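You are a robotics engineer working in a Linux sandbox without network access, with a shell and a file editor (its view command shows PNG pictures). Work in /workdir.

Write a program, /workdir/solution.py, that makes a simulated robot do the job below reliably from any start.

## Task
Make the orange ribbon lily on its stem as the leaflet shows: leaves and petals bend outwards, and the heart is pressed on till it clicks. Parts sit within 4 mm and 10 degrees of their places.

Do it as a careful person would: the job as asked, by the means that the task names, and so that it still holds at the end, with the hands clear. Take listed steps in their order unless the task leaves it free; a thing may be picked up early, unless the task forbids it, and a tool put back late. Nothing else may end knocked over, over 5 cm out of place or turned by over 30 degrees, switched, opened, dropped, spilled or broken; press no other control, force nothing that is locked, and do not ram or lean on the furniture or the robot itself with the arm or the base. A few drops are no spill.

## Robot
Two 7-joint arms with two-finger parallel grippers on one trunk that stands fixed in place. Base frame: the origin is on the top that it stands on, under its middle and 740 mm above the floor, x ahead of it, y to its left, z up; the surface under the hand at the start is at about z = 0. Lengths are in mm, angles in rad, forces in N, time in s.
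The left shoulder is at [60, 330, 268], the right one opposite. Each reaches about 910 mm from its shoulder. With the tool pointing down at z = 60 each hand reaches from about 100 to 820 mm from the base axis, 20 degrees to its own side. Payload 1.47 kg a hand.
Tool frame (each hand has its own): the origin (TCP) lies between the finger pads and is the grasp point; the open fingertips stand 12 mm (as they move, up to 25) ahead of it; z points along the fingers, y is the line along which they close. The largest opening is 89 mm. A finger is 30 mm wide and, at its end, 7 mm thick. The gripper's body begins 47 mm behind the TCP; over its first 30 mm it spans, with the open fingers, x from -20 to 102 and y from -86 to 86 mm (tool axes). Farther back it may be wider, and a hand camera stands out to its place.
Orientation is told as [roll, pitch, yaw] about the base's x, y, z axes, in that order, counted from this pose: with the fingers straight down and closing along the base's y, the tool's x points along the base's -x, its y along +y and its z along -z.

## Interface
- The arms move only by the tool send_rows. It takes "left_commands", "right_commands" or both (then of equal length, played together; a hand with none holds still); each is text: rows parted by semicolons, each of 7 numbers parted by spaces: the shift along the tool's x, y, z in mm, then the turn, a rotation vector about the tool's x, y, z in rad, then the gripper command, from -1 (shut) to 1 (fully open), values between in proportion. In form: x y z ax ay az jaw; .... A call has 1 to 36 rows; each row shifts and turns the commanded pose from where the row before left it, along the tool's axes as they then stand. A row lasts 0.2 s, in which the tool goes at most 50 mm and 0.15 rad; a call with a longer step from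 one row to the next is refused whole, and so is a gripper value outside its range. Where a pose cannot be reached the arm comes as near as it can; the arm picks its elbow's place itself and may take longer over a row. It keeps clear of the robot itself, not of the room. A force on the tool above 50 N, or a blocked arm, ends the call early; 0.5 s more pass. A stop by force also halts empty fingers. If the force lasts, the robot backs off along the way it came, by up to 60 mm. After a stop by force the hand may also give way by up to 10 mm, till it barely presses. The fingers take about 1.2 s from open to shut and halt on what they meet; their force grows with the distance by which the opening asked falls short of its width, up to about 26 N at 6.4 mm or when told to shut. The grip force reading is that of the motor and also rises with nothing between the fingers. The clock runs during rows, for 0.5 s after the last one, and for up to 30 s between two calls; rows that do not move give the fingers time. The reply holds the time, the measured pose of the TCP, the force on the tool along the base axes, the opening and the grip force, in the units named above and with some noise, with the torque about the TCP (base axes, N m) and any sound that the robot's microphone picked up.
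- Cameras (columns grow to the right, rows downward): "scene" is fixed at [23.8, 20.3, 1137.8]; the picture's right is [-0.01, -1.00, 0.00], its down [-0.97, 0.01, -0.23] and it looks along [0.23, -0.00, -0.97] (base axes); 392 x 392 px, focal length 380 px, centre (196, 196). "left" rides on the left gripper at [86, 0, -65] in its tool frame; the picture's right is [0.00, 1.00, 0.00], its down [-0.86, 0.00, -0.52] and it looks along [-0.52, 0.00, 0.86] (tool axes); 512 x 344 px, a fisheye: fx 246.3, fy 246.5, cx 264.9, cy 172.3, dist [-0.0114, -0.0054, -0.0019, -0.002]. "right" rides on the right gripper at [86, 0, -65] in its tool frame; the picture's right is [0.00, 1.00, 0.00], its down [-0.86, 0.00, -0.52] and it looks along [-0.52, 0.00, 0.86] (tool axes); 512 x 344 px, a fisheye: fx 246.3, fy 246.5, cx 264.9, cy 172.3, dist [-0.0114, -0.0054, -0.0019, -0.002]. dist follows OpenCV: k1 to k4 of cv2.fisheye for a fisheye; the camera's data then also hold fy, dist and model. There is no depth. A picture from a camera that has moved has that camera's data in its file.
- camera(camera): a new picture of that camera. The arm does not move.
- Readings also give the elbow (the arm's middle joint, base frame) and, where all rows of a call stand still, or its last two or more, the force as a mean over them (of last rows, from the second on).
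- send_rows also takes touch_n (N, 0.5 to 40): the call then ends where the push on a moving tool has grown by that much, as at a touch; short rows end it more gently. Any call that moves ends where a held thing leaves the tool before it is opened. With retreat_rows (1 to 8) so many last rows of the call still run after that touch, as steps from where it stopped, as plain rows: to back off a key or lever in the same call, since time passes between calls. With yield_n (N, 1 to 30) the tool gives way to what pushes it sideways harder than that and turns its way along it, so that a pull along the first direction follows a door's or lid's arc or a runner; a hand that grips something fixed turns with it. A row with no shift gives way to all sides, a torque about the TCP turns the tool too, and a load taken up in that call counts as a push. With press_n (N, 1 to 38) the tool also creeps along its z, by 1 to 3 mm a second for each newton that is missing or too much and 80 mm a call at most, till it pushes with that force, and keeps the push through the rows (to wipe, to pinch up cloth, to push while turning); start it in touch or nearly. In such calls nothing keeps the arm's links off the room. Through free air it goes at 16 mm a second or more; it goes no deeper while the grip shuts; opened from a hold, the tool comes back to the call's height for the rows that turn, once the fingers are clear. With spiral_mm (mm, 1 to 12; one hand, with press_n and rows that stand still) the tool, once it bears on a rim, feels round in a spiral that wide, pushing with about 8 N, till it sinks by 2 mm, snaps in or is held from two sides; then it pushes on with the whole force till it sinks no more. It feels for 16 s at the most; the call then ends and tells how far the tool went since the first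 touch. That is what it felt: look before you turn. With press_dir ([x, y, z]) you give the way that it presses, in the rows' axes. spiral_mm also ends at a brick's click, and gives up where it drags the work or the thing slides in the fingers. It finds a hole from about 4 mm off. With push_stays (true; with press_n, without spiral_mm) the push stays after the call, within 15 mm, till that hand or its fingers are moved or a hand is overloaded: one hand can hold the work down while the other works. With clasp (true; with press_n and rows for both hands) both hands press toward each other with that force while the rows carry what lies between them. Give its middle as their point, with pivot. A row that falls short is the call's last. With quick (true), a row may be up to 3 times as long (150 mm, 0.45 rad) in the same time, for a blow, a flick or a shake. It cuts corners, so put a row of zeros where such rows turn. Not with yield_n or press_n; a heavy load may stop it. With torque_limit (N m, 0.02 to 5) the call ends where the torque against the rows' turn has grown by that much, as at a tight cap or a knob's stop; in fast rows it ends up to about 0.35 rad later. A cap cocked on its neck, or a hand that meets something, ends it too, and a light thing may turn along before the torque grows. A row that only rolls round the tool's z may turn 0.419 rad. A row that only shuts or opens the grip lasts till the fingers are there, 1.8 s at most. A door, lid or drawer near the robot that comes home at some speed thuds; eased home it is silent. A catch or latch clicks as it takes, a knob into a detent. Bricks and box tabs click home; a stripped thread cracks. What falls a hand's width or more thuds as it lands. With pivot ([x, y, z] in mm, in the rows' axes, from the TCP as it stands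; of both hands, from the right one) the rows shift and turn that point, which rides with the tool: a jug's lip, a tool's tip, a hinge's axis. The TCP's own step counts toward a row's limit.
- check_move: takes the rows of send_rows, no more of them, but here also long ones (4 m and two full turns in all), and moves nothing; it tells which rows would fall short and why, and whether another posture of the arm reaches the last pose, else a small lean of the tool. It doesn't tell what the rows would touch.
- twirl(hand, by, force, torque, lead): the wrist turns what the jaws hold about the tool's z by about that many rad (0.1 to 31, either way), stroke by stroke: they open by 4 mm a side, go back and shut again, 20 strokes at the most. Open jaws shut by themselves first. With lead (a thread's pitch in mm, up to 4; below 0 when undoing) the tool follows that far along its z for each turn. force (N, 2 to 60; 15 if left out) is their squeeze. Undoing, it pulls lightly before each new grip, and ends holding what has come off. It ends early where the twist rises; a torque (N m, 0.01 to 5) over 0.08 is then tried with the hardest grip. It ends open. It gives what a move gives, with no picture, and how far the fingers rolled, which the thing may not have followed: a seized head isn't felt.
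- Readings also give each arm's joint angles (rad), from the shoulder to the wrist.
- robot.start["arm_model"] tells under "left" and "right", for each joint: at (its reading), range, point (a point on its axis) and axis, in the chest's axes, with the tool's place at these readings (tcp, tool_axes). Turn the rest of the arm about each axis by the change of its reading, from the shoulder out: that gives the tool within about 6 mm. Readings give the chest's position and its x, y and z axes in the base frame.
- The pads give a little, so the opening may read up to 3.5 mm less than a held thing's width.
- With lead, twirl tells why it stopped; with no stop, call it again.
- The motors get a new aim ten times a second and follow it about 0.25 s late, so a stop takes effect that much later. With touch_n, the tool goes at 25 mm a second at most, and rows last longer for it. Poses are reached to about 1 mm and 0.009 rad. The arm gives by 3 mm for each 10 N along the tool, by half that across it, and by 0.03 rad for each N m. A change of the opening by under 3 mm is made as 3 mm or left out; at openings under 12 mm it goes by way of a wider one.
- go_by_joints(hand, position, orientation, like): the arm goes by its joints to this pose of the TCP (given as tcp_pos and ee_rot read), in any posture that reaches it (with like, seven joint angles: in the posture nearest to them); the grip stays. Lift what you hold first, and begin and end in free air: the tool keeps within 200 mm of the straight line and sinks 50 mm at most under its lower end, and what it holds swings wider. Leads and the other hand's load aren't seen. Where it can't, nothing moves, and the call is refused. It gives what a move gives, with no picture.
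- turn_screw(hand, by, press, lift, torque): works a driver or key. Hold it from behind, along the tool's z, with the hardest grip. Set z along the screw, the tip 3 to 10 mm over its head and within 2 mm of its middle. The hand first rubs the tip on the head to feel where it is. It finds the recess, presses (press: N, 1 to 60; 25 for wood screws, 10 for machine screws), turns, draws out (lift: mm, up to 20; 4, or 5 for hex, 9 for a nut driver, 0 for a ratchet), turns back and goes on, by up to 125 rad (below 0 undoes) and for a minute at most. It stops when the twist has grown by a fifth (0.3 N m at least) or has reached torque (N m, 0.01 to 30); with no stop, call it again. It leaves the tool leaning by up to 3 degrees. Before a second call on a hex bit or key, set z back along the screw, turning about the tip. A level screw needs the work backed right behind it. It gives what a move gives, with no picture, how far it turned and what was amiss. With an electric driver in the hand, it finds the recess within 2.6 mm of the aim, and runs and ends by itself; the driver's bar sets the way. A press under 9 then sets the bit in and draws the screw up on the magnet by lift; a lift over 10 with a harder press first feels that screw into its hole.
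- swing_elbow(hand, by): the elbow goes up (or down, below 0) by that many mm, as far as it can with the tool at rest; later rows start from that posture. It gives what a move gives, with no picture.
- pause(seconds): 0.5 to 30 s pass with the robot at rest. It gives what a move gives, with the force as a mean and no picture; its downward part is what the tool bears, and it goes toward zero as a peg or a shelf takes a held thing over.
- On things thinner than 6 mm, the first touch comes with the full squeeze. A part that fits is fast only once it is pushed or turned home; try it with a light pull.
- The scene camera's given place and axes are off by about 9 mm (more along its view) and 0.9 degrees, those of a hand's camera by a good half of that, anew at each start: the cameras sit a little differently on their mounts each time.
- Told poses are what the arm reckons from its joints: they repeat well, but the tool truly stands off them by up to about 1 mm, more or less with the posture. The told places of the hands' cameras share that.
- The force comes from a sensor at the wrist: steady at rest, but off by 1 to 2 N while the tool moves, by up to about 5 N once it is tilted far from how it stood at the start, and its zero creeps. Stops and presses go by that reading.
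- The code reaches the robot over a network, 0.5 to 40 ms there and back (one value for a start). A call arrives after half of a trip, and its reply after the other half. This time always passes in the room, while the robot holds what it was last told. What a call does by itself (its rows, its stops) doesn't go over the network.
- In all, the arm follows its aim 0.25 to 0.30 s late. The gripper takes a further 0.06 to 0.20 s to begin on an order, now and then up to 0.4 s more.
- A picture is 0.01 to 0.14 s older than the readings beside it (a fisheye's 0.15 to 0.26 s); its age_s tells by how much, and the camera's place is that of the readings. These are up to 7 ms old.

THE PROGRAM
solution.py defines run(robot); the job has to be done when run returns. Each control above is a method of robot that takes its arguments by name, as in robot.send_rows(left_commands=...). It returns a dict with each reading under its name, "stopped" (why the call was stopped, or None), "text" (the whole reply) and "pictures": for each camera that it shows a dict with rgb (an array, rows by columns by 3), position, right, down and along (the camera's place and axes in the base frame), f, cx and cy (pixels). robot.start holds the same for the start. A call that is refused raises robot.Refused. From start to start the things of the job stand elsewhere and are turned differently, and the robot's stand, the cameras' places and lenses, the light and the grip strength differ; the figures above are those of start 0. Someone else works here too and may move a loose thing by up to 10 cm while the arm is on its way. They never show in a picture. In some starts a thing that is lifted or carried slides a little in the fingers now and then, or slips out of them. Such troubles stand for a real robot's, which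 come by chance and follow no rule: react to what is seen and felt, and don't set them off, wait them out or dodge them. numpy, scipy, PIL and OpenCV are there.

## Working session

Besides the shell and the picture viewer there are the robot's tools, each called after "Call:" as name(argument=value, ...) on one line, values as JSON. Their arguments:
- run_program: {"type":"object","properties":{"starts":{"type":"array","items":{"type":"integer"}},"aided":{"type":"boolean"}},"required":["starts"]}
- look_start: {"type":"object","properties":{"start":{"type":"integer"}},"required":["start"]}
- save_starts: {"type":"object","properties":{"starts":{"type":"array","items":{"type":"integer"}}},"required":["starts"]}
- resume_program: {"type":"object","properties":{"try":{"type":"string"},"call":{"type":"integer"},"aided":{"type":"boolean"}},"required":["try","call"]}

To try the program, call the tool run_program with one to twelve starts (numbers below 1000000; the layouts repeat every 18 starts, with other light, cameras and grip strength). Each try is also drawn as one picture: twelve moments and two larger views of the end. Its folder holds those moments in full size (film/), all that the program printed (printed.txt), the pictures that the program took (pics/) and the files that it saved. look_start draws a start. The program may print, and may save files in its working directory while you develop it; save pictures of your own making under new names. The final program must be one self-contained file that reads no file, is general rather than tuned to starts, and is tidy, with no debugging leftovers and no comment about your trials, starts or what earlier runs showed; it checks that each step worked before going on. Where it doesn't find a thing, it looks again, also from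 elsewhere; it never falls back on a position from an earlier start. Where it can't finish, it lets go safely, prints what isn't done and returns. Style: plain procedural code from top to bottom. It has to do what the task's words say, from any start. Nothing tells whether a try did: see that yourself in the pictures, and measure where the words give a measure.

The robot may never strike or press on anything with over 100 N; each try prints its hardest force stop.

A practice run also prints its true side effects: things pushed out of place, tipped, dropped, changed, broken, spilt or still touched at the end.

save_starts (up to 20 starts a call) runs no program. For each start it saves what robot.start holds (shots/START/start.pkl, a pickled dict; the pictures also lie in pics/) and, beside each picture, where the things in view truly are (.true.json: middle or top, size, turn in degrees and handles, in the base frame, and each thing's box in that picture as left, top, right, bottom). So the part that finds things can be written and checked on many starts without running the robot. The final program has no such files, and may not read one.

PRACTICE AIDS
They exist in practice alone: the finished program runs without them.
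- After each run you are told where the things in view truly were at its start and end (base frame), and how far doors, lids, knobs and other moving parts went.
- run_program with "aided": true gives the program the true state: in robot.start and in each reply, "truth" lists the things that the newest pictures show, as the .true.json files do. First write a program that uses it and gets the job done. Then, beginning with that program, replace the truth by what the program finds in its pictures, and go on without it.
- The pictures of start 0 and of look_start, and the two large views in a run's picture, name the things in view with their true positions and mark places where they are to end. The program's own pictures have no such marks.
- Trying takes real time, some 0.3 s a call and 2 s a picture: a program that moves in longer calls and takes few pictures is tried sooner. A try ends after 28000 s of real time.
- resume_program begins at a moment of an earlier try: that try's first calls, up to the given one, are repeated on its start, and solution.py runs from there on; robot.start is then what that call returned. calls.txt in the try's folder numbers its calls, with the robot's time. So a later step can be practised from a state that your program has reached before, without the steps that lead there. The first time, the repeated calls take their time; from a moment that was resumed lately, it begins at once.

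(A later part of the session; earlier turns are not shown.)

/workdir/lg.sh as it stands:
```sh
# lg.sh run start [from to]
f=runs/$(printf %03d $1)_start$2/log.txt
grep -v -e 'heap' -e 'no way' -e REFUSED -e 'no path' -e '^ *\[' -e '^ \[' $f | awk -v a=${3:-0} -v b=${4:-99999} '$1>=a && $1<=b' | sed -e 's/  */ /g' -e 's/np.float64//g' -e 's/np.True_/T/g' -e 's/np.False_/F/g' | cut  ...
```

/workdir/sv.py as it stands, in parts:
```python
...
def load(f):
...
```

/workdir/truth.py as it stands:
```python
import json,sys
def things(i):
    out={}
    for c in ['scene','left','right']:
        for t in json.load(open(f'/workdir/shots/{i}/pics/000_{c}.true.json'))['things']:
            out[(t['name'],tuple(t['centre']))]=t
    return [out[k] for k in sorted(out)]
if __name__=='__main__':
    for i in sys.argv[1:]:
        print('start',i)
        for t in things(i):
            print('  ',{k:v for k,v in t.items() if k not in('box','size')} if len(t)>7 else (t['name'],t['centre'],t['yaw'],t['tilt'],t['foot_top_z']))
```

```bash
cd /workdir; cat src/j_plan.py
```

```text
# ---------------------------------------------------------------- grasps, and the room that they need

GRASPS = {}


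@functools.lru_cache
def gripper_points(opening):
    """Points all over a gripper: close together on the fingers, wider apart farther back."""
    points = []
    for k, (low, high) in enumerate(gripper_boxes(opening)):
        counts = np.ceil((high - low) / (7 if k < 4 else 22)).astype(int) + 1
        grid = np.stack(np.meshgrid(*map(np.linspace, low, high, counts)), -1).reshape(-1, 3)
        points.append(grid[np.sum((grid == low) | (grid == high), 1) > (k < 12) - (k < 2)])
    return np.vstack(points)


def gripper_distance(points, opening):
    """How far the nearest of each row of points, given in the tool frame, is from the gripper."""
    x, y, z = np.moveaxis(points.astype(np.float32), -1, 0)
    nearest = np.full(x.shape[:-1], np.inf)
    for low, high in gripper_boxes(opening).astype(np.float32):
        beyond = [np.maximum(np.maximum(a - v, v - b), 0) for v, a, b in zip((x, y, z), low, high)]
        nearest = np.minimum(nearest, (beyond[0] ** 2 + beyond[1] ** 2 + beyond[2] ** 2).min(-1, initial=1e6))
    return np.sqrt(nearest)


def points_of(things, centre):
    """Points on these things round a centre, thinned out with the distance from it."""
    points = np.vstack([np.zeros((0, 3))] + [apply(thing["T"], thing["shape"]["points"])
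                                             for thing in things if "points" in thing["shape"]])
    distance = np.linalg.norm(points - centre, axis=1)
    points, size = points[distance < 300], np.select([distance < 45, distance < 80], [2, 4], 9)[distance < 300]
    return points[np.unique(np.column_stack([np.round(points / size[:, None]), size]), axis=0, return_index=True)[1]]


def clearance(tools, openings, things, least=0.5):
    """For many tool poses, the room between the gripper and the solids or things; it is exact only above least."""
    room = np.zeros(len(tools))
    if not len(tools):
        return room
    centre = tools[:, :3, 3].mean(0)
    span = np.linalg.norm(tools[:, :3, 3] - centre, axis=1).max()
    obstacles = points_of(things, centre)
    solids = [name for name in SOLIDS if name != "flower" and solid_distance(centre, [name]) < span + 320]
    for opening in np.unique(openings):
        chosen = np.flatnonzero(np.broadcast_to(openings, room.shape) == opening)
        for rows in np.array_split(chosen, len(chosen) // 150 + 1):
            points = gripper_points(opening) @ tools[rows, :3, :3].transpose(0, 2, 1) + tools[rows, None, :3, 3]
            room[rows] = points[..., 2].min(1)
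            points, rows = points[room[rows] > least], rows[room[rows] > least]
            room[rows] = solid_distance(points, solids).min(1)
            rows = rows[room[rows] > least]
            local = (obstacles - tools[rows, None, :3, 3]) @ tools[rows, :3, :3]
            room[rows] = np.minimum(room[rows], gripper_distance(local, opening))
    return room


def rated(kind, tips):
    """Make grasps of these poses of the fingertips in a part's frame: centred on what lies between the pads, and
    the cheaper the more of the part the pads touch."""
    x, y, z = np.moveaxis((SHAPES[kind]["points"] - tips[:, None, :3, 3]) @ tips[:, :3, :3], -1, 0)
    margin = np.minimum(15 - np.abs(x), np.minimum(-z, z + 38))
    low, high = np.where(margin > 0, y, 40).min(1), np.where(margin > 0, y, -40).max(1)
    touch = np.min([np.sum(ramp(margin, 0, 4) * np.exp(-np.abs(y - edge[:, None])), 1) for edge in (low, high)], 0)
    width = np.maximum(high - low, 0)
    opening = np.maximum(2 * np.round(width / 2) + 7, 13)
    centre = np.column_stack([0 * width, (low + high) / 2, -fingertip(width)])
    local = np.stack([x, y, z], -1) - centre[:, None]
    free = touch > 0.25
    for size in np.unique(opening[free]):
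        rows = free & (opening == size)
        free[rows] = gripper_distance(local[rows], size) > 2
    tools = lifted(tips, times(tips[:, :3, :3], centre))
    return [dict(tool=tools[k], width=width[k], opening=opening[k], cost=3 / touch[k] ** 0.8) for k in np.flatnonzero(free)]


def build_grasps():
    """The grasps with which parts can be put in: blades by their edges, rings by the rim, the heart by its bud."""
    for kind in PARTS:
        if kind in BLADES:
            points, turns = [blade_point(kind, along, 1.0) * (1, 0, 1) for along in (0.43, 0.56, 0.68)], (0, 180)
        else:
            points, turns = ([8.2 * Z], range(0, 360, 30)) if kind in RINGS else ([35 * Z], (0, 180))
        spots = ((0, 0, 8), (0, 0, 3), (7, 0, 6), (-7, 0, 6), (11, 0, 3), (-11, 0, 3))
        if kind not in GRASPS:
            GRASPS[kind] = rated(kind, np.array([
                pose(point) @ spin(Z, angle) @ spin(Y, lean) @ pose(spot)
                for point, angle, lean, spot in itertools.product(points, turns, range(0, 360, 12), spots)]))


def makeshift_grasps(part):
    """Grasps from above across a lying blade or heart: on its foot, to pass it on, or anywhere else, to move it."""
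    kind, T = part["kind"], part["T"]
    if kind in RINGS or T[2, 2] > 0.97:
        return []
    spine = [(pose(height * Z), Z) for height in (-5, -1, 3, 6)]
    for along in (0.3, 0.6, 0.9) * (kind in BLADES):
        here, onward = blade_point(kind, np.array([along, along + 0.05]), 0.0)
        spine.append((pose(here), onward - here))
    tips = []
    for place, way in spine:
        way = unit(T[:3, :3] @ way)
        for yaw, lean, tilt in itertools.product((0, 20, 160, 180, 200, 340), (-25, 0, 25), (-20, -10, 0, 10, 20)):
            tool = frame((T @ place)[:3, 3], -Z, way) @ spin(Z, yaw) @ spin(Y, lean) @ spin(X, tilt)
            reach = 12 * (place[2, 3] < 10) * (way @ tool[:3, 2])
            tips += [tool @ pose((reach + depth) * Z) for depth in (1, 2, 3, 4.5, 7)]
    return rated(kind, inverse(T) @ np.array(tips))


def column(grasps, name):
    return np.array([grasp[name] for grasp in grasps])


def cost_of(option):
    return option["cost"]


def lifted(poses, by):
    poses = poses.copy()
    poses[..., :3, 3] += by
    return poses


def way_out(tools, distance=45):
    return lifted(tools, -distance * tools[..., :3, 2])


def cramp(room):
    """The cost of having little room."""
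    return np.where(room > 0.7, 4 / (np.maximum(room, 0) + 0.5), np.inf)


def lean_cost(tools):
    return 1.5 * (1 + tools[..., 2, 2]) + 4 * np.maximum(0, tools[..., 2, 0])


def arm_cost(hand, *tools):
    """The cost of the best postures for these tool poses."""
    total = 0
    for T in tools:
        key = hand, np.round(T[:3] * (4, 4, 4, 1 / 15)).tobytes()
        if key not in STATE["arm costs"]:
            STATE["arm costs"][key] = min(good_postures(hand, T, alone=True)[1], default=np.inf)
        total += STATE["arm costs"][key]
        if total == np.inf:
            break
    return total


# ---------------------------------------------------------------- the places on the flower

def the(kind):
    return next(thing for thing in THINGS if thing["kind"] == kind)


def seats_for(kind):
    """The vacant places of a kind of part, as the leaflet shows them: on what each lies and where, how deep the part
    goes in, and from where it is best looked at before."""
    if "leaf" in kind:
        angle, hover = (0, (10, 0, 29)) if kind == "long leaf" else (90, (14, 0, 27))
        distance, _, top = SOCKETS[angle]
        base, place, angles, depth = "pot", (distance, 0, top - SLOT_DEPTH), (angle, angle + 180), SLOT_DEPTH
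    elif kind == "large ring":
        base, place, angles, depth, hover = "pot", SHOULDER * Z, range(0, 360, 60), PIN_TOP - SHOULDER, (0, 0, 45)
    elif kind == "small ring":
        base, place, angles, depth, hover = "pot", (SHOULDER + RING_HEIGHT) * Z, range(45, 360, 90), PIN_TOP - SHOULDER - RING_HEIGHT, (0, 0, 32)
    elif kind == "heart":
        base, place, angles, depth, hover = "pot", 166 * Z, range(0, 360, 15), 5.4, (0, 0, 25)
    else:
        base = "large ring" if kind == "wide petal" else "small ring"
        _, count, distance, _ = RINGS[base]
        place, angles, depth, hover = (distance, 0, RING_HEIGHT - SLOT_DEPTH), range(0, 360, 360 // count), SLOT_DEPTH, (4, 0, 24)
    feet = np.array([thing["T"][:3, 3] for thing in THINGS if thing["home"]])
    seats = []
    for angle in angles:
        local = spin(Z, angle) @ pose(place)
        T = the(base)["T"] @ local
        if np.linalg.norm(feet - T[:3, 3], axis=1).min() > 5:
            seats.append(dict(base=the(base), local=local, T=T, depth=depth, hover=T[:3, :3] @ hover))
    return seats


# ---------------------------------------------------------------- choosing how to take a part and where to put it

def whims(part, count):
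    """Random costs, so that a part is tried in another way after each failure."""
    return STATE["chance"].random(count) * 2 * min(part["failures"], 3)


def pickings(part, grasps, holder=None):
    """Those grasps for which there is room where the part is now, with the cost of that added, the cheapest first."""
    others = neighbours(middle_of(part), part) + ([gripper_of(holder)] if holder else [])
    tools, openings = part["T"] @ column(grasps, "tool"), column(grasps, "opening")
    cost = column(grasps, "cost") + whims(part, len(grasps))
    cost += np.where(tools[:, 2, 2] < (0.6 if holder else -0.2), lean_cost(tools), np.inf)
    for poses, share in ((tools, 1), (way_out(tools), 0.2), (lifted(tools, 30 * Z), 0.2))[:2 if holder else 3]:
        rows = np.flatnonzero(np.isfinite(cost))
        cost[rows] += share * cramp(clearance(poses[rows], openings[rows], others))
    return [dict(grasps[k], cost=cost[k]) for k in np.argsort(cost) if cost[k] < np.inf]


def placings(part, grasps):
    """The ways to bring a part to a seat with these grasps and let go there, with that cost added, the cheapest first."""
    seats, options = seats_for(part["kind"]), []
    for seat in seats * bool(grasps):
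        others = neighbours(seat["T"][:3, 3], part)
        tools, openings = seat["T"] @ column(grasps, "tool"), column(grasps, "opening") - 3
        cost = column(grasps, "cost") + whims(part, 1) + np.where(tools[:, 2, 2] < 0.1, lean_cost(tools), np.inf)
        cost[np.argsort(cost)[2400 // max(len(seats), 4):]] = np.inf
        for poses, share in ((tools, 2), (lifted(tools, seat["depth"] * Z), 1), (way_out(tools), 0.2),
                             (lifted(tools, seat["hover"]), 0.5), (lifted(tools, seat["hover"] + 50 * Z), 0.2)):
            rows = np.flatnonzero(np.isfinite(cost))
            cost[rows] += share * cramp(clearance(poses[rows], openings[rows], others) - 0.7)
        options += [dict(grasps[k], cost=cost[k], seat=seat) for k in np.flatnonzero(np.isfinite(cost))]
    return sorted(options, key=cost_of)


def handiest(options, hands, part=None):
    """The cheapest option once the arm's postures count too: at the option's seat, and at the part if it is given."""
    best = None
    for option in options[:400]:
        if best and option["cost"] + 1 > best["cost"]:
            break
        places = [place["T"] for place in (part, option.get("seat")) if place]
        for hand in hands:
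            cost = option["cost"] + arm_cost(hand, *(T @ option["tool"] for T in places))
            if cost < (best["cost"] if best else np.inf):
                best = dict(option, cost=cost, hand=hand)
    return best


def room_between(first, seconds):
    """The room between a gripper at one grasp of a part, and the other gripper at each of these grasps."""
    points = apply(first["tool"], gripper_points(first["opening"]))
    tools, openings = column(seconds, "tool"), column(seconds, "opening")
    local = (points - tools[:, None, :3, 3]) @ tools[:, :3, :3]
    room = np.zeros(len(seconds))
    for opening in np.unique(openings):
        room[openings == opening] = gripper_distance(local[openings == opening], opening)
    return room


def plan_pick(part, hands):
    """How to take a loose part: so that it can go straight to its seat, be passed to the other hand, or at least be
    laid down where there is more room."""
    proper = pickings(part, GRASPS[part["kind"]])
    direct = handiest(placings(part, proper), hands, part)
    if direct and direct["cost"] < 12:
        return direct
    makeshift = makeshift_grasps(part)
    firsts = sorted(proper[:60] + (pickings(part, makeshift)[:200] if makeshift else []), key=cost_of)
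    seconds = list({id(option["tool"]): option for option in placings(part, GRASPS[part["kind"]])[::-1]}.values())
    seconds = sorted(seconds, key=cost_of)[:120]
    options = []
    for first in firsts * bool(seconds):
        if not options or first["cost"] + seconds[0]["cost"] < min(column(options, "cost")) + 3:
            onward = column(seconds, "cost") + 2 * cramp(room_between(first, seconds) - 0.7)
            options.append(dict(first, cost=first["cost"] + 3 + min(onward.min(), 25)))
    indirect = handiest(sorted(options, key=cost_of), hands, part)
    return min(filter(None, (direct, indirect)), key=cost_of, default=None)


def grasp_now(hand):
    opening = max(2 * round(float(reading(hand, "opening")) / 2) + 7, 13)
    return dict(tool=inverse(STATE[hand]["load"][1]), opening=opening, cost=0.0)


def plan_meeting(hand):
    """A pose in free air in which the other hand can take the held part over, or else at least look at it."""
    part, grip = STATE[hand]["load"]
    grasps = GRASPS[part["kind"]]
    costs = 2 * cramp(room_between(grasp_now(hand), grasps) - 0.7)
    free = [dict(grasp, cost=grasp["cost"] + cost) for grasp, cost in zip(grasps, costs) if cost < np.inf]
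    second = handiest(placings(part, free), [other(hand)])
    relative = {hand: pose(), other(hand): grip @ second["tool"]} if second else {hand: pose()}
    spots = np.array(list(itertools.product((200, 280, 360, 440), range(-240, 241, 60), (150, 220, 300, 380))))
    spots = spots[solid_distance(spots) > 125]
    turns = np.array([pose(R=R) for R in Rotation.random(1500, random_state=0).as_matrix()])
    cost = sum(lean_cost(turns @ T) + 2 * side(which) * (turns @ T)[:, 1, 2] * (1 + ((turns @ T)[:, 1, 2] * side(which) > 0))
               + 3 * np.maximum(0, (turns @ T)[:, 2, 2] + 0.3) + np.maximum(0, -(turns @ T)[:, 0, 2]) for which, T in relative.items())
    cost = cost[:, None] + spots[:, 2] / 150 + np.abs(spots[:, 1]) / 150 + whims(part, len(spots))
    options = []
    for k, j in zip(*np.unravel_index(np.argsort(cost, None)[:400], cost.shape)):
        tools = {which: pose(spots[j]) @ turns[k] @ T for which, T in relative.items()}
        if len(options) > 2 and cost[k, j] + 2 > min(option[0] for option in options):
            break
        total = cost[k, j] + sum(arm_cost(which, T, way_out(T)) / 2 for which, T in tools.items())
        if total < np.inf and clearance(np.array([*tools.values()]), 89, neighbours(spots[j], part), 30).min() > 30:
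            options.append((total, tools[hand]))
    return [T for _, T in sorted(options, key=lambda option: option[0])]
```

```bash
cd /workdir; cat src/k_route.py; cat sv.py; cat sw.py | head -30
```

```text
# ---------------------------------------------------------------- ways through the room

LEVERS = np.array([600, 600, 400, 450, 250, 250, 110])


def length_of(postures):
    """About how far the arm sweeps along a row of postures."""
    return np.linalg.norm(np.diff(postures, axis=0) * LEVERS, axis=1).sum()


def gripper_of(hand):
    """A gripper as a thing that stands in the way and in the view."""
    opening = round(float(reading(hand, "opening")))
    shape = mesh([box(low - 0.7, high + 0.7) for low, high in gripper_boxes(opening)])
    return dict(kind="gripper", shape=dict(shape, points=gripper_points(opening)), T=tool_now(hand))


def in_the_way(hand):
    load = STATE[hand]["load"] or [None]
    return [thing for thing in THINGS if thing is not load[0]] + [gripper_of(other(hand))]


def room_at(hand, tools):
    """For these tool poses, the room round the gripper and its load."""
    things = in_the_way(hand)
    room = np.concatenate([clearance(tools[k:k + 4], round(float(reading(hand, "opening"))), things, -99)
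                           for k in range(0, len(tools), 4)])
    if STATE[hand]["load"]:
        part, grip = STATE[hand]["load"]
        for k, T in enumerate(tools):
            points = apply(T @ grip, part["shape"]["points"][::3])
            nearest = cKDTree(points_of(things, points.mean(0))).query(points)[0].min()
            room[k] = min(room[k], nearest, solid_distance(points, [name for name in SOLIDS if name != "flower"]).min())
    return room


def line_posture(hand, start, joints, end):
    """The posture in which a straight move ends, or None if the arm can't make it or would come too near to things."""
    distance, angle = gap(start, end)
    rotation = turn_vector(start[:3, :3].T @ end[:3, :3])
    way = np.array([pose(start[:3, 3] + share * (end - start)[:3, 3], start[:3, :3] @ turn(share * rotation))
                    for share in np.linspace(0, 1, int(distance / 20 + angle / 8) + 3)])
    track = [joints]
    for T in way[1:]:
        choices = postures(hand, T)
        if not len(choices):
            return None
        track.append(choices[np.linalg.norm(choices - track[-1], axis=1).argmin()])
        if np.abs(track[-1] - track[-2]).max() > 0.5:
            return None
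    room, own = arm_room(hand, np.array(track), GRIPPER)
    if room.min() < min(10, room[0] - 2) or own.min() < min(-10, own[0] - 2):
        return None
    room = room_at(hand, way)
    return track[-1] if room.min() > min(15, 0.7 * room[0] - 0.5, 0.7 * room[-1] - 0.5) else None


def lead(hand, T, joints, obstacles):
    """A straight way from a pose near to things out into free air: its end, and the posture there."""
    best = arm_room(hand, joints[None], obstacles=obstacles)[0][0], T, joints
    for length, way in itertools.product((30, 60, 100), (Z, -T[:3, 2], unit(Z - T[:3, 2]))):
        if best[0] > 18:
            break
        end = shifted(T, length * way)
        posture = line_posture(hand, T, joints, end)
        if posture is not None:
            room = arm_room(hand, posture[None], obstacles=obstacles)[0][0]
            best = (room, end, posture) if room > best[0] + 3 else best
    return best[1:]


def find_way(hand, start, end, obstacles, shunned):
    """Postures between which the joints can run straight from one posture to another, or None. Two trees of such
    runs grow from both ends till they meet; the shortest of a few ways is taken."""
    def room_in(joints):
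        room, own = arm_room(hand, joints, obstacles=obstacles)
        over_top = -box_distance(tool_poses(hand, joints)[:, :3, 3], (30, -680, -100), (900, 680, 620))
        bends = 200 * joint_slack(hand, joints), 100 * joints[:, 3] - 40, 100 * joints[:, 1] + 120
        return np.min([room, own - 10, over_top, *bends], 0)

    ends = np.array([start, end])
    cramped = room_in(ends) - 2

    def run_on(a, b):
        way = np.linspace(a, b, int(length_of([a, b]) / 22) + 2)
        needed = np.minimum(22, (cramped + 50 * np.linalg.norm(way[:, None] - ends, axis=2)).min(1))
        free = room_in(way) > needed
        for joints in shunned:
            free &= np.linalg.norm(way - joints, axis=1) > 0.25
        return (b, True) if free.all() else (way[max(free.argmin() - 3, 0)], False)

    def grow(tree, target):
        branch = min(tree, key=lambda branch: length_of([branch[-1], target]))
        reached, arrived = run_on(branch[-1], target)
        tree.append(branch + [reached])
        return arrived

    def shortened(stations):
        for _ in range(4):
            stations = [joints for a, b in zip(stations, stations[1:]) for joints in (a, (a + b) / 2)] + stations[-1:]
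            way = [stations[-1]]
            while len(stations) > 1:
                last = len(stations) - 2
                stations = stations[:1 + next(k for k in range(last + 1) if k == last or run_on(way[-1], stations[k])[1])]
                way.append(stations[-1])
            stations = way
        return stations

    if run_on(start, end)[1]:
        return [start, end]
    ways, trees = [], ([[start]], [[end]])
    for attempt in range(300):
        spread = min(0.25 + len(trees[0]) / 60, 1.0)
        grow(trees[attempt % 2], start + (end - start) * STATE["chance"].random() + STATE["chance"].normal(0, spread, 7))
        if grow(trees[1 - attempt % 2], trees[attempt % 2][-1][-1]):
            ways.append(shortened(trees[0][-1] + trees[1][-1][-2::-1]))
            trees = [[start]], [[end]]
        if len(ways) > 2 or ways and attempt > 100:
            break
    return min(ways, key=length_of, default=None)


def swing_on(hand, start, end, T=None):
    """Run the joints straight to a posture, in legs in which the tool stays near its straight line; return None, or
    else the posture that wasn't reached."""
    tools = tool_poses(hand, np.linspace(start, end, 9))
    track, span = tools[:, :3, 3], np.abs(end - start).max()
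    astray = np.linalg.norm(track - np.linspace(track[0], track[-1], 9), axis=1).max()
    if astray < 120 and track[:, 2].min() > min(track[0, 2], track[-1, 2]) - 30:
        if swing(hand, tools[-1] if T is None else T, end):
            return None if np.abs(joints_now(hand) - end).max() < 0.4 else end
        if gap(aim(hand), tools[0])[0] > 15:
            swing(hand, tools[0], start)
            return end
        if span < 0.4 or np.abs(joints_now(hand) - start).max() > 0.3:
            return end
    middle = (start + end) / 2
    failed = swing_on(hand, start, middle)
    return swing_on(hand, middle, end, T) if failed is None else failed


def travel(hand, T, joints):
    """Go out into free air, over by the joints and in again to a pose, in a given posture."""
    things = [thing for thing in in_the_way(hand)[:-1] if "beads" in thing["shape"]]
    obstacles = cKDTree(np.vstack([(0, 0, -1000), *(apply(thing["T"], thing["shape"]["points"][::3]) for thing in things)]))
    entry, posture = lead(hand, T, joints, obstacles)
    shunned = []
    for _ in range(3):
        start = lead(hand, aim(hand), joints_now(hand), obstacles)[0]
        if gap(start, aim(hand))[0] > 1:
            move(hand, start, step=25)
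        way = find_way(hand, joints_now(hand), posture, obstacles, shunned)
        if way is None:
            if DEBUG: note('   no path', hand, joints_now(hand), posture, arm_room(hand, np.array([joints_now(hand), posture]), obstacles=obstacles))
            return False
        for k in range(1, len(way)):
            failed = swing_on(hand, way[k - 1], way[k], entry if k == len(way) - 1 else None)
            if failed is not None:
                shunned.append(failed)
                break
        else:
            return move(hand, T, step=25)
    return False


def go(hand, T, onward=()):
    """Go to a pose in free air, and tell whether that worked and the onward poses are in reach from there."""
    choices, costs = good_postures(hand, onward[-1] if len(onward) else T)
    if not len(choices):
        return False
    distance, angle = gap(aim(hand), T)
    posture = line_posture(hand, aim(hand), joints_now(hand), T) if distance < 200 and angle < 45 else None
    if posture is not None and np.any((np.abs(choices - posture).max(1) < 0.5) & (costs < costs[0] + 1.5)):
        if reachable(hand, T, *onward) and move(hand, T):
            return True
    tried, there = [], good_postures(hand, T)[0]
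    for joints in choices[np.argsort(costs + 0.25 * np.linalg.norm(choices - joints_now(hand), axis=1))]:
        if len(there) and len(tried) < 3 and all(np.abs(joints - earlier).max() > 0.6 for earlier in tried):
            posture = there[np.linalg.norm(there - joints, axis=1).argmin()]
            if np.abs(posture - joints).max() < 0.9:
                tried.append(joints)
                if travel(hand, T, posture) and (not len(onward) or reachable(hand, *onward)):
                    return True
    return False


def park(hand):
    resting = pose((230, 520 * side(hand), 400), turn(Z * 0.7 * side(hand)) @ DOWN)
    return gap(aim(hand), resting)[0] < 5 or go(hand, resting)


def look_at(hand, points, distance, elevations, earlier=(), handy=None):
    """Take a picture of these points from a free side, unlike the earlier views; None if the hand gets to none."""
    target = points.mean(0)
    sights = np.array([apply(spin(Z, azimuth) @ spin(Y, -elevation), X)
                       for azimuth in range(0, 360, 15) for elevation in elevations])
    things = in_the_way(hand)
    cover = triangles_of([(thing["shape"], thing["T"]) for thing in things if thing["kind"] not in RACK_SLOTS])
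    cost = np.array([8 * crossings(target + distance * sight, points + 4 * sight, cover)[1].mean() for sight in sights])
    for view in earlier:
        sine = np.linalg.norm(np.cross(sights, unit(view["camera"][:3, 3] - target)), axis=1)
        cost += 8 * np.maximum(0, 0.8 - sine) / len(earlier) ** 0.5
    rolls = np.array([spin(Z, roll) @ inverse(mount(hand)) for roll in range(0, 360, 30)])
    tools = np.concatenate([frame(target + distance * sight, -sight, np.cross(sight, Z)) @ rolls for sight in sights])
    handy = aim(hand) if handy is None else handy
    turning = np.arccos(np.clip((np.einsum("nij,ij->n", tools[:, :3, :3], handy[:3, :3]) - 1) / 2, -1, 1))
    cost = np.repeat(cost, len(rolls)) + 0.7 * turning + 0.5 * lean_cost(tools)
    order = np.argsort(cost)[:400]
    order = order[clearance(tools[order], round(float(reading(hand, "opening"))), things, 20) > 20]
    options = []
    for k in order:
        if len(options) > 3 and cost[k] > sorted(options)[1][0] - 0.5:
            break
        posture_costs = good_postures(hand, tools[k])[1]
        if len(posture_costs):
            options.append((cost[k] + posture_costs[0], k))
    for _, k in sorted(options)[:6]:
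        if go(hand, tools[k]):
            return look(hand)
    return None
from dev import *
def load(f):
    views,things,standing,centre=pickle.load(open(f,'rb'))
    if not SHAPES: build_shapes()
    for v in views:
        v['rgb']=v['rgb'].astype(np.float32); v['paint']=paints(v['rgb'])
        rows,columns=np.indices(v['rgb'].shape[:2]); col=(v['paint'][...,RED]>.5)|(v['paint'][...,GREEN]>.9)
        v['open']=inside_picture(v,np.dstack([columns,rows]))&(col|~silhouette(v,v['cover'],2))
    for t in things+standing: t['shape']=SHAPES[t['kind']]
    return views,things,standing,centre
def draw2(view,things,size,scale,centre,standing=(),gamma=.7):
    c=project(view,np.array(centre,float))
    M=np.array([[1/scale,0,c[0]-size],[0,1/scale,c[1]-size]])
    im=cv2.warpAffine(255*(view['rgb']/255)**gamma,M,(int(2*size*scale),)*2,flags=cv2.INTER_CUBIC|cv2.WARP_INVERSE_MAP).clip(0,255).astype(np.uint8)[:,:,::-1].copy()
    for t in things:
        cover=np.concatenate([view['cover'],triangles_of([(s['shape'],s['T']) for s in list(things)+list(standing) if s is not t])])
        pts,n,pa=outline(t['shape'],t['T'],view,cover,2.5)
        if not len(pts): continue
        px=project(view,apply(t['T'],pts)); o,tr=find_edges(view,px-EDGE_BIAS*n*(pa>0)[:,None],n,pa,1.5); ok=(np.abs(o)<.8)&(tr>.1)
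        for u,k in zip((px-c+size)*scale,ok): cv2.circle(im,tuple(np.round(u*8).astype(int)),6,(255,255,0) if k else (255,0,255),-1,cv2.LINE_AA,3)
    return im
def find(spec):
    r,n=spec.split(':'); a,b=r.split('/')
    return sorted(glob.glob(f'/workdir/runs/{int(a):03d}_start{b}/shots/{int(n.rstrip("mr")):05d}_{n[-1] if n[-1] in "mr" else ""}*.pkl'))[0]
if __name__=='__main__':
    size=float(sys.argv[1]); px=int(sys.argv[2]); rows=[]
    for spec in sys.argv[3:]:
        views,things,standing,centre=load(find(spec)); centre=middle_of(things[0]) if centre is None else centre
        ims=[cv2.resize(draw2(v,things,size,px/2/size,centre,standing),(px,px)) for v in views[:3]]
        rows+=ims+[ims[0]*0]*(3-len(ims))
    sheet(rows,'v/a.png',3 if px>300 else 6)
from dev import *
def restore_run(r,s,upto):
    d=f'/workdir/runs/{r:03d}_start{s}'; f=[f for f in sorted(glob.glob(d+'/cp/*.pkl')) if int(f[-9:-4])<=upto][-1]
    st,reply,th,so,ar,n=pickle.load(open(f,'rb')); build_shapes()
    STATE.update(st); STATE.update({'reply':reply,'arm costs':{}}); THINGS[:]=[dict(t,shape=SHAPES[t['kind']]) for t in th]; SOLIDS.update(so); ARMS.update(ar)
    return d
if __name__=='__main__':
    d=restore_run(int(sys.argv[1]),int(sys.argv[2]),int(sys.argv[3]))
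    S=pickle.load(open(d+'/swings.pkl','rb'))
    for k,(h,a,b,c,o) in enumerate(S):
        if c is not None and np.abs(c-b).max()>.1: print(k,h,a,b,c,tool_poses(h,np.array([a,b,c]))[:,:3,3].round().tolist())
    for n,s in SOLIDS.items(): print(n,s[0][:3,3],s[0][:3,2],np.array(s[1]),np.array(s[2]))
```

```bash
cd /workdir; sh lg.sh 14 5 0 99999 200 | grep -n -v feel | tail -42
```

```text
65: 447 772 gripped [ 0.35 -0.76 2.87] 24.3 24.5 27.8
66: 449 774 holding left 24.3 1.5
67: 459 783 still there flower 0.82 [816. 992.] [-0.44 1.13 -0.38]
68: 470 798 measure 0.73 0.71 [ 65. 124. 215. 140. 126. 179.] part [-0.31 0.03 -1.66] 0.7 seat [ 0.71 0.64 -0.27] 0.4
70: 491 818 measure 0.87 0.66 [135. 142. 117. 124.] part [ 0.1 -0.59 0.84] 3.3 seat [ 0.04 -0.44 0.14] 0.6
71: 491 818 sits (T, T) [-0.14 0.09 0.7 ] [-0.62 3.78 0.28]
72: 491 818 PART upright petal [ 322.12 -178.32 37.41] slot 0
73: 505 834 refit upright petal 0.79 [0.8 0.37] [ 321.71 -179.12 37.55]
74: 505 834 above 0.08
75: 505 836 plan ('right', True, (5.7), (21.2), array([-0.46, 0. , -0.89]))
76: 510 839 still there upright petal 0.88 [106. 116.] [-0.5 -0.29 -0. ]
77: 515 842 at grasp [0.09 0.37 0.47] [-0.11 0.13 0.02] 28.9 29.0
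78: 516 843 gripped [-0.15 0.32 0. ] 21.3 21.2 28.0
79: 517 844 holding right 21.3 2.7
80: 522 851 still there flower 0.79 [1058. 1334.] [ 0.58 -0.77 -0.23]
81: 536 867 measure 0.82 0.65 [121. 144. 176. 111. 173. 157.] part [-1.74 2.14 -0.11] 2.9 seat [ 0.02 0.09 -0.33] 0.6
83: 556 886 measure 0.76 0.64 [126. 115. 162. 103.] part [0.31 0.85 1.11] 3.1 seat [0.47 0.73 0.38] 0.6
84: 556 886 sits (T, T) [-0.01 -0.2 0.73] [ 0.31 3.28 -0.63]
85: 556 886 PART upright petal [ 322.18 -120.19 37.46] slot 0
86: 569 902 refit upright petal 0.85 [0.5 0.37] [ 322.19 -120.47 37.72]
87: 569 902 above 0.33
88: 569 904 plan ('right', True, (5.7), (21.6), array([ 0.54, -0.01, -0.84]))
89: 575 908 still there upright petal 0.9 [177. 191.] [ 0.48 -0.83 0.59]
90: 580 910 at grasp [ 0.6 -0.09 0.06] [0.54 0.44 0.09] 28.9 29.0
91: 581 911 gripped [0.36 0.5 0.13] 21.6 21.6 27.7
92: 582 912 holding right 21.6 2.9
93: 590 918 still there flower 0.83 [256. 304.] [ 0.15 -1.01 0.35]
94: 600 930 measure 0.75 0.44 [101. 142. 273. 114. 104. 212.] part [0.93 0.67 0.72] 1.0 seat [-0.58 -0.46 0.07] 0.5
95: 602 932 still there flower 0.83 [260. 308.] [ 0.1 -0.82 0.32]
96: 602 932 holding right 21.6 4.8
97: 607 936 still there flower 0.86 [274. 313.] [ 0.29 -1.25 0.38]
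98: 618 946 measure 0.73 0.49 [ 99. 140. 279. 113. 105. 210.] part [0.81 0.33 1.03] 0.8 seat [-0.92 -0.33 -0.25] 0.8
100: 644 974 measure 0.68 0.55 [116. 111. 90. 164.] part [-0.34 -0.93 0.52] 2.9 seat [-0.21 -1.08 -0.11] 0.4
101: 644 974 sits (T, T) [0.05 0.21 0.63] [-0.35 2.84 0.15]
102: 644 974 PART heart [ 208.36 -134.78 8.81] 0
103: 658 992 refit heart 0.59 [0.78 6.07] [ 208.21 -134.81 8.62]
104: 658 992 STOCK
105: 739 1059 PART heart [ 208.44 -134.92 8.71] 0
106: 751 1081 refit heart 0.53 [ 0.62 10.85] [ 208.08 -135.04 8.02]
107: 751 1081 STOCK
108: 831 1165 PART heart [ 208.43 -135.03 8.71] 0
109: 843 1190 refit heart 0.53 [1.16 3.31] [ 207.15 -135.6 8.27]
```

```bash
cd /workdir; export OMP_NUM_THREADS=1 OPENBLAS_NUM_THREADS=1; sh lg.sh 14 8 0 99999 160 | grep -A14 'PART heart' | head -30; python sv.py 40 420 14/5:658r 14/5:751r 14/5:843r; cat shp2.py
```

```text
 733 1108 PART heart [ 349.88 -388.55 8.7 ] 0
 746 1127 refit heart 0.74 [ 0.54 13.09] [ 349.73 -388.37 9.15]
 746 1127 above 0.45
 746 1137 plan None
 752 1143 sliding [0.71 0.71 0. ] [0.01 0.22 1.63] [ 0.89 -0.72 2.75]
 754 1145 PART heart [ 378.01 -360.09 8.7 ] 1
 764 1162 refit heart 0.71 [ 39.41 179.09] [ 348.39 -385.95 8.59]
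 764 1162 above -0.13
 764 1166 plan None
 770 1172 sliding [0.71 0.71 0. ] [0.37 0.14 1.4 ] [ 1.41 -0.65 2.19]
 772 1174 PART heart [ 376.68 -357.67 8.72] 2
 783 1191 refit heart 0.78 [40.23 50.94] [ 348.49 -386.47 8.36]
 783 1191 above -0.64
 783 1197 plan None
 790 1202 sliding [0.71 0.71 0. ] [-0.01 0.2 1.92] [ 0.75 -0.74 2.51]
from sv import *
def p_blade(kind):
    L,a0,a1,w=BLADES[kind]; p=dict(L=L,a0=a0,a1=a1,**{f'w{i}':w[i] for i in range(7)},cup=.25,m=1.8,z0=18.3,cx=2.05,cy=3.7,cz=17.7,ct=19.9,tx=1.25,ty=3.,tz=11.)
    return p
def blade(p,kind):
    paint=GREEN if 'leaf' in kind else RED
    along=((1-np.cos(np.linspace(0,np.pi,19)))/4+np.linspace(0,.5,19))[:,None]; across=np.linspace(-1,1,7)
    root,tip=np.radians([p['a0'],p['a1']]); angle=root+(tip-root)*along; radius=p['L']/(tip-root); half=CubicSpline(STATIONS,[p[f'w{i}'] for i in range(7)])(along)
    cup=p['cup']*half*np.abs(across)**p['m']; x=radius*(np.cos(root)-np.cos(angle))-cup*np.cos(angle); z=radius*(np.sin(angle)-np.sin(root))+cup*np.sin(angle)+p['z0']
    collar=[polygon(s,z,12)*(p['cx'],p['cy'],1) for s,z in((1,p['tz']),(1,p['cz']),(.4,p['ct']))]
    return [loft(np.stack(np.broadcast_arrays(x,half*across,z),-1),paint,False),loft(collar,paint),box((-p['tx'],-p['ty'],0),(p['tx'],p['ty'],p['tz']),GREEN)]
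def p_ring(kind):
    R,n,r,rh=RINGS[kind]; return dict(R=R,r=r,rh=rh,h=13.,cr=2.,cz=3.3,sx=1.6,sy=3.75)
def ring(p,kind):
    n=RINGS[kind][1]; ph=.5*(n==6); top=p['h']+.05
    return [lathe([(p['R']-p['cr'],0),(p['R'],p['cz']),(p['R'],p['h'])],GREEN,36),mark(polygon(p['rh'],top,n,ph)),mark(polygon(p['rh'],-.05,n,ph)[::-1])]+[placed(spin(Z,360/n*k),mark(oblong(p['r'],0,p['sx'],p['sy'],top))) for k in range(n)]
def p_pot(kind): return dict(rb=48,rm=58,zm=33.5,R=61.6,zt=44.2,ri=56.7,zs=41,rs=2.7,zc0=126.3,rc=7,zc1=134,zc=134.8,rh=4.65,zh=147,rq=3.68,zq=160.7,rp=1.95,zp=171.4,r1=21,bx1=3.6,by1=6.3,z1=53.7,r2=7.2,bx2=4.5,by2=6.3,z20=72.7,z2=85.45,sx=1.9,sy=3.9)
def pot(p,kind):
    out=[lathe([(p['rb'],0),(p['rm'],p['zm']),(p['R'],p['zm']+.01),(p['R'],p['zt']),(p['ri'],p['zt']),(p['ri'],p['zs'])],CLAY,48),
     lathe([(p['rs'],p['zs']),(p['rs'],p['zc0']),(p['rc'],p['zc1']),(p['rc'],p['zc'])],GREEN,16),
     lathe([(p['rh'],p['zc']),(p['rh'],p['zh'])],GREEN,6,.5),lathe([(p['rq'],p['zh']),(p['rq'],p['zq'])],GREEN,4,.5),lathe([(p['rp'],p['zq']),(p['rp'],p['zp']-1),(p['rp']-.8,p['zp'])],GREEN,12)]
    for a in range(0,360,90):
        k='2' if a%180 else '1'; z0=p['z20'] if a%180 else p['zs']; r=p['r'+k]
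        out+=[placed(spin(Z,a),box([r-p['bx'+k],-p['by'+k],z0],[r+p['bx'+k],p['by'+k],p['z'+k]])),placed(spin(Z,a),mark(oblong(r,0,p['sx'],p['sy'],p['z'+k]+.05)))]
    return out
def cases(kind,runs,limit):
    out=[]; fs=sorted(f for r in runs for f in glob.glob(f'runs/{r:03d}_start*/shots/*.pkl')); np.random.default_rng(0).shuffle(fs)
    for f in fs:
        if kind=='pot' and 'refit' in f: continue
        th=pickle.load(open(f,'rb'))[1]
        if not any(t['kind']==kind for t in th): continue
        views,things,standing,_=load(f); t=next(t for t in things if t['kind']==kind); t.pop('focus',None); standing+=[s for s in things if s is not t]
        if len(views)>1 and support(fit([t],views,(2,1.5),[FREE],standing))>.55: out.append((t,views,standing,f))
        if len(out)>=limit: break
    return out
def solve(kind,make,p,C,reaches,prior=1.5,tight={}):
    names=list(p); p0=dict(p)
    for reach in reaches:
        sh=mesh(make(p,kind)); dV=np.array([(mesh(make(dict(p,**{n:p[n]+.01}),kind))['V']-sh['V'])/.01 for n in names]); n=len(names)
        sig=np.array([tight.get(k,prior) for k in names]); H=np.diag(1/sig**2); g=-np.array([p[k]-p0[k] for k in names])/sig**2; tot=np.zeros(2)
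        A,B=sh['V'][sh['edges'][:,0]],sh['V'][sh['edges'][:,1]]
        for t,views,standing,f in C:
            t['shape']=sh; tot+=fit([t],views,(min(reach,2),),[FREE],standing).sum((0,1)); fixed=triangles_of([(s['shape'],s['T']) for s in standing]); m=6+3*len(views)
            Hc=np.zeros((n+m,n+m)); gc=np.zeros(n+m); Hc[n:,n:]=np.diag(1/np.r_[[.3]*3,[10]*3,np.repeat([v['slack'] for v in views],3)]**2)
            for j,v in enumerate(views):
                pts,nor,pa=outline(sh,t['T'],v,np.concatenate([fixed,v['cover']]),2)
                if not len(pts): continue
                u=np.clip(np.einsum('ned,ed->ne',pts[:,None]-A,B-A)/(np.sum((B-A)**2,1)+1e-9),0,1); e=np.linalg.norm(A+u[...,None]*(B-A)-pts[:,None],axis=2).argmin(1); u=u[np.arange(len(e)),e][:,None]
                dP=(dV[:,sh['edges'][e,0]]*(1-u)+dV[:,sh['edges'][e,1]]*u)@t['T'][:3,:3].T
                W=apply(t['T'],pts); px=project(v,W); G=np.sum((project(v,W+.01*np.eye(3)[:,None])-px)*nor,2).T/.01
                o,tr=find_edges(v,px-EDGE_BIAS*nor*(pa>0)[:,None],nor,pa,reach); s=max(.4,reach/3); w=tr/(1+(o/s)**2)**2/s**2
                J=np.zeros((len(pts),n+m)); J[:,:n]=np.einsum('knd,nd->nk',dP,G); J[:,n:n+3]=np.cross(W-middle_of(t),G); J[:,n+3:n+6]=G; J[:,n+6+3*j:n+9+3*j]=-G
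                Hc+=J.T@(J*w[:,None]); gc+=J.T@(w*o)
            K=Hc[:n,n:]@np.linalg.inv(Hc[n:,n:]); H+=Hc[:n,:n]-K@Hc[n:,:n]; g+=gc[:n]-K@gc[n:]
        st=np.linalg.solve(H,g)*1.3; p={k:p[k]+s for k,s in zip(names,st)}; print(round(tot[0]/tot[1],3),end=' ')
    print(); print(kind,len(C),' '.join(f'{k}={p[k]:.2f}' for k in names)); return p
if __name__=='__main__':
    for kind in sys.argv[1:]:
        make,p=(blade,p_blade(kind)) if kind in BLADES else (ring,p_ring(kind)) if kind in RINGS else (pot,p_pot(kind))
        C=cases(kind,[13],40); p=solve(kind,make,p,C,(3,3,3,3,2,2,2,2,1.5,1.5,1.5,1.5),tight=dict(cup=.05,m=.1,a0=3,a1=3,rb=5,rm=3))
        pickle.dump((p,[(t['T'],f) for t,_,_,f in C]),open(f'cache/p_{kind}.pkl','wb'))
```

View /workdir/v/a.png

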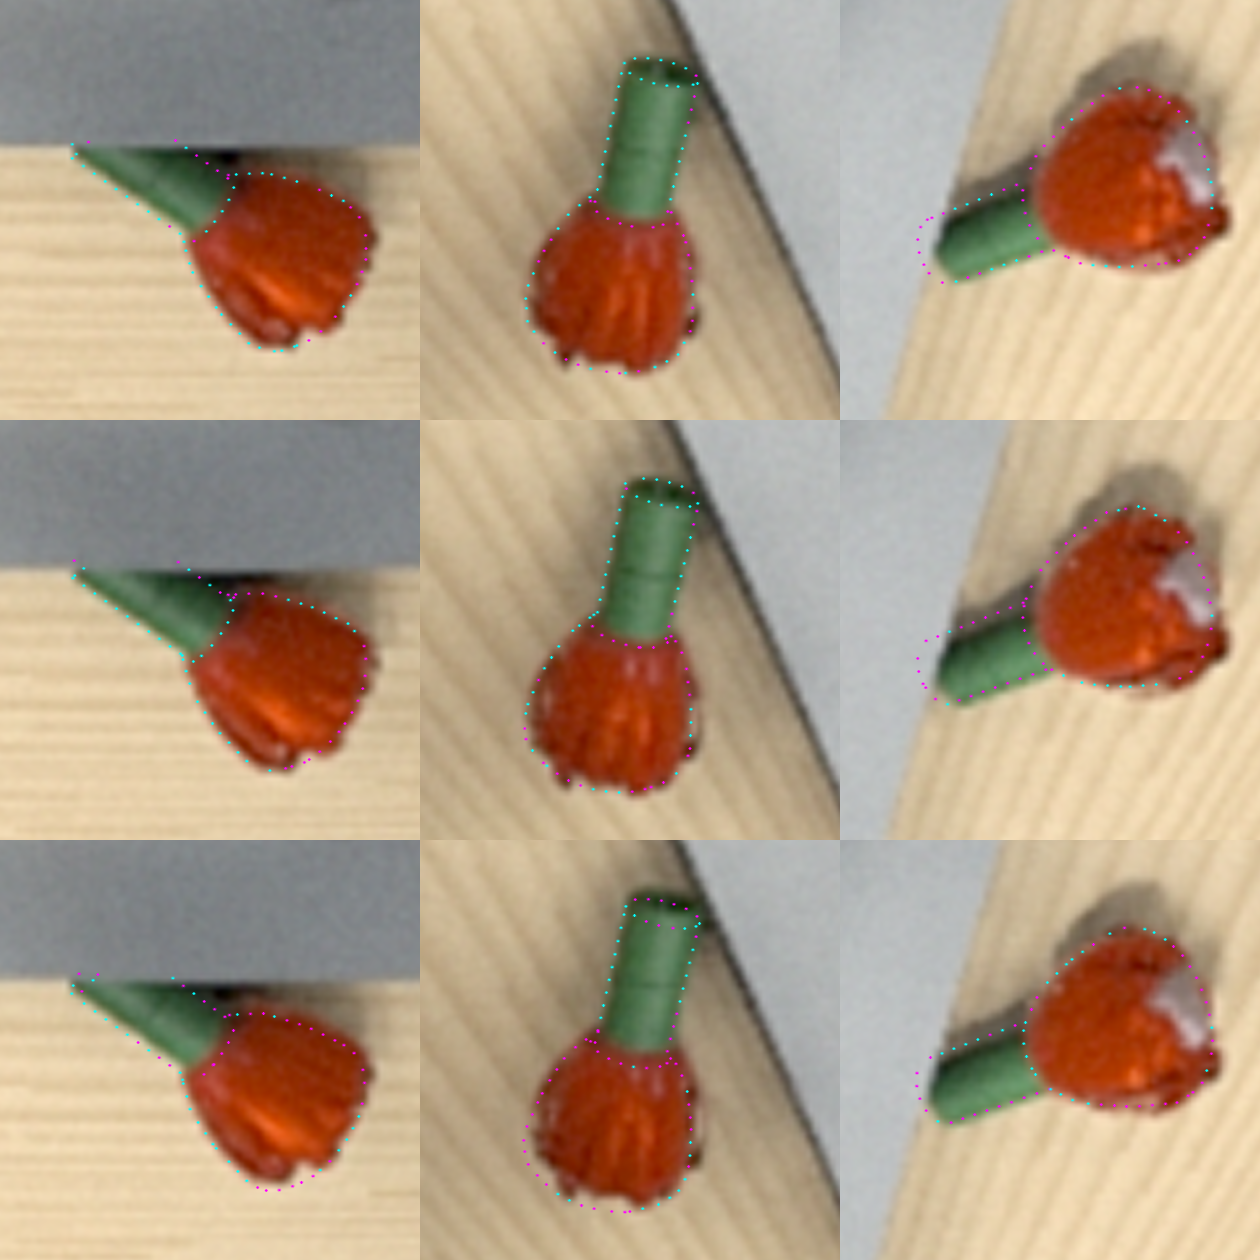

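```bash
cd /workdir; export OMP_NUM_THREADS=1 OPENBLAS_NUM_THREADS=1; python sv.py 36 420 14/8:746r 14/8:764r 14/8:783r; python - <<'E'
import json,glob
for s in (0,3,5,8):
    for f in glob.glob(f'shots/{s}/pics/*scene*.true.json'):
        d=json.load(open(f)); d=d if isinstance(d,list) else d.get('things',d)
        for t in d:
            if 'heart' in json.dumps(t): print(s,t)
E
cat dev.py | head -60
```

```text
import glob,pickle,time,os,sys
for f in sorted(glob.glob('/workdir/src/*.py')): exec(compile(open(f).read(),f,'exec'))
np.set_printoptions(precision=2,suppress=True,linewidth=170)
from truth import things as truth
class Fake:
    def camera(s,camera): return {'pictures':{camera:s.pic}}
def logdir(i): return f'/workdir/runs/{"007" if i==0 else "008" if i<10 else "009"}_start{i}'
def survey_views(i):
    r=Fake(); r.start=pickle.load(open(f'/workdir/shots/{i}/start.pkl','rb')); begin(r); build_shapes(); V=[]
    for tag,h,p,rd in pickle.load(open(logdir(i)+'/log.pkl','rb'))[0]:
        if tag=='survey': r.pic=p; STATE['reply']=rd; V.append(look(h))
    return V
def calibrated(i):
    V=survey_views(i); f=f'/workdir/cache/cal{i}.pkl'
    if not os.path.exists(f):
        spots=calibrate(V)
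        for h in HANDS: find_fingers(h,[v for v in V if v['hand']==h])
        pickle.dump((spots,[v['told'] for v in V],{h:STATE[h] for h in HANDS}),open(f,'wb'))
    spots,told,st=pickle.load(open(f,'rb')); STATE.update(st)
    for v,t in zip(V,told): v['told']=t; settle(v)
    return V,spots
def draw(view,things,size=70,scale=4,centre=None,standing=(),gamma=1,text=None):
    c=project(view,middle_of(things[0])) if centre is None else np.array(centre) if len(centre)==2 else project(view,np.array(centre))
    M=np.array([[1/scale,0,c[0]-size],[0,1/scale,c[1]-size]])
    im=cv2.warpAffine(255*(view['rgb']/255)**gamma,M,(int(2*size*scale),)*2,flags=cv2.INTER_CUBIC|cv2.WARP_INVERSE_MAP).clip(0,255).astype(np.uint8)[:,:,::-1].copy()
    for t in things:
        cover=np.concatenate([view['cover'],triangles_of([(s['shape'],s['T']) for s in list(things)+list(standing) if s is not t])])
        pts,n,pa=outline(t['shape'],t['T'],view,cover,2); uv=(project(view,apply(t['T'],pts))-c+size)*scale
        for u,k in zip(uv,pa): cv2.circle(im,tuple(np.round(u*8).astype(int)),5,(255,255,0) if k else (0,255,255),-1,cv2.LINE_AA,3)
    if text: cv2.putText(im,text,(2,12),0,.4,(255,255,255),1)
    return im
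def sheet(ims,out,cols):
    ims=list(ims)
    while len(ims)%cols: ims.append(ims[0]*0)
    cv2.imwrite(out,np.vstack([np.hstack(ims[i:i+cols]) for i in range(0,len(ims),cols)]))
DEBUG=False
PARTS=['long leaf']*2+['short leaf']*2+['large ring','small ring']+['wide petal']*6+['upright petal']*4+['heart']
def scene(i):
    V,spots=calibrated(i); f=f'/workdir/cache/sc{i}.pkl'; THINGS.clear()
    if not os.path.exists(f):
        T=[find_pot(V)]+find_racks(V); pickle.dump([(t['kind'],t['T']) for t in T],open(f,'wb'))
    THINGS.extend(thing_at(*t) for t in pickle.load(open(f,'rb')))
    level=np.mean([t['T'][2,3] for t in THINGS])
    for h in HANDS: STATE[h]['shift']=STATE[h]['shift']-level*Z
    for t in THINGS: t['T'][2,3]-=level
    for v in V: settle(v)
    find_furniture(V,spots-level*Z)
    return V
NAME={'long':'long leaf','shor':'short leaf','larg':'large ring','smal':'small ring','wide':'wide petal','upri':'upright petal','flow':'pot'}
def compare(i):
    bad=[]
    for t in truth(i):
        k=NAME.get(t['name'][:4],'heart'); c=[p for p in THINGS if p['kind']==k]
        if not c: bad.append(('missing',k,t['centre'])); continue
        p=min(c,key=lambda p:np.linalg.norm(middle_of(p)-t['centre'])); R=p['T'][:3,:3]
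        d=np.linalg.norm(middle_of(p)-t['centre']); tilt=np.degrees(np.arccos(R[2,2])); yaw=np.degrees(np.arctan2(R[1,0],R[0,0])); per=360 if k in BLADES else {'pot':180,'large ring':60,'small ring':90}.get(k,.1)
        dy=(yaw-t['yaw']-45*(k=='small ring')+per/2)%per-per/2
        if d>4 or abs(tilt-t['tilt'])>5 or abs(dy)>5: bad.append((k,t['centre'],round(d,1).item(),t['tilt'],round(tilt),round(dy),round(p.get('support',1),2)))
    return bad
def world(i):
```

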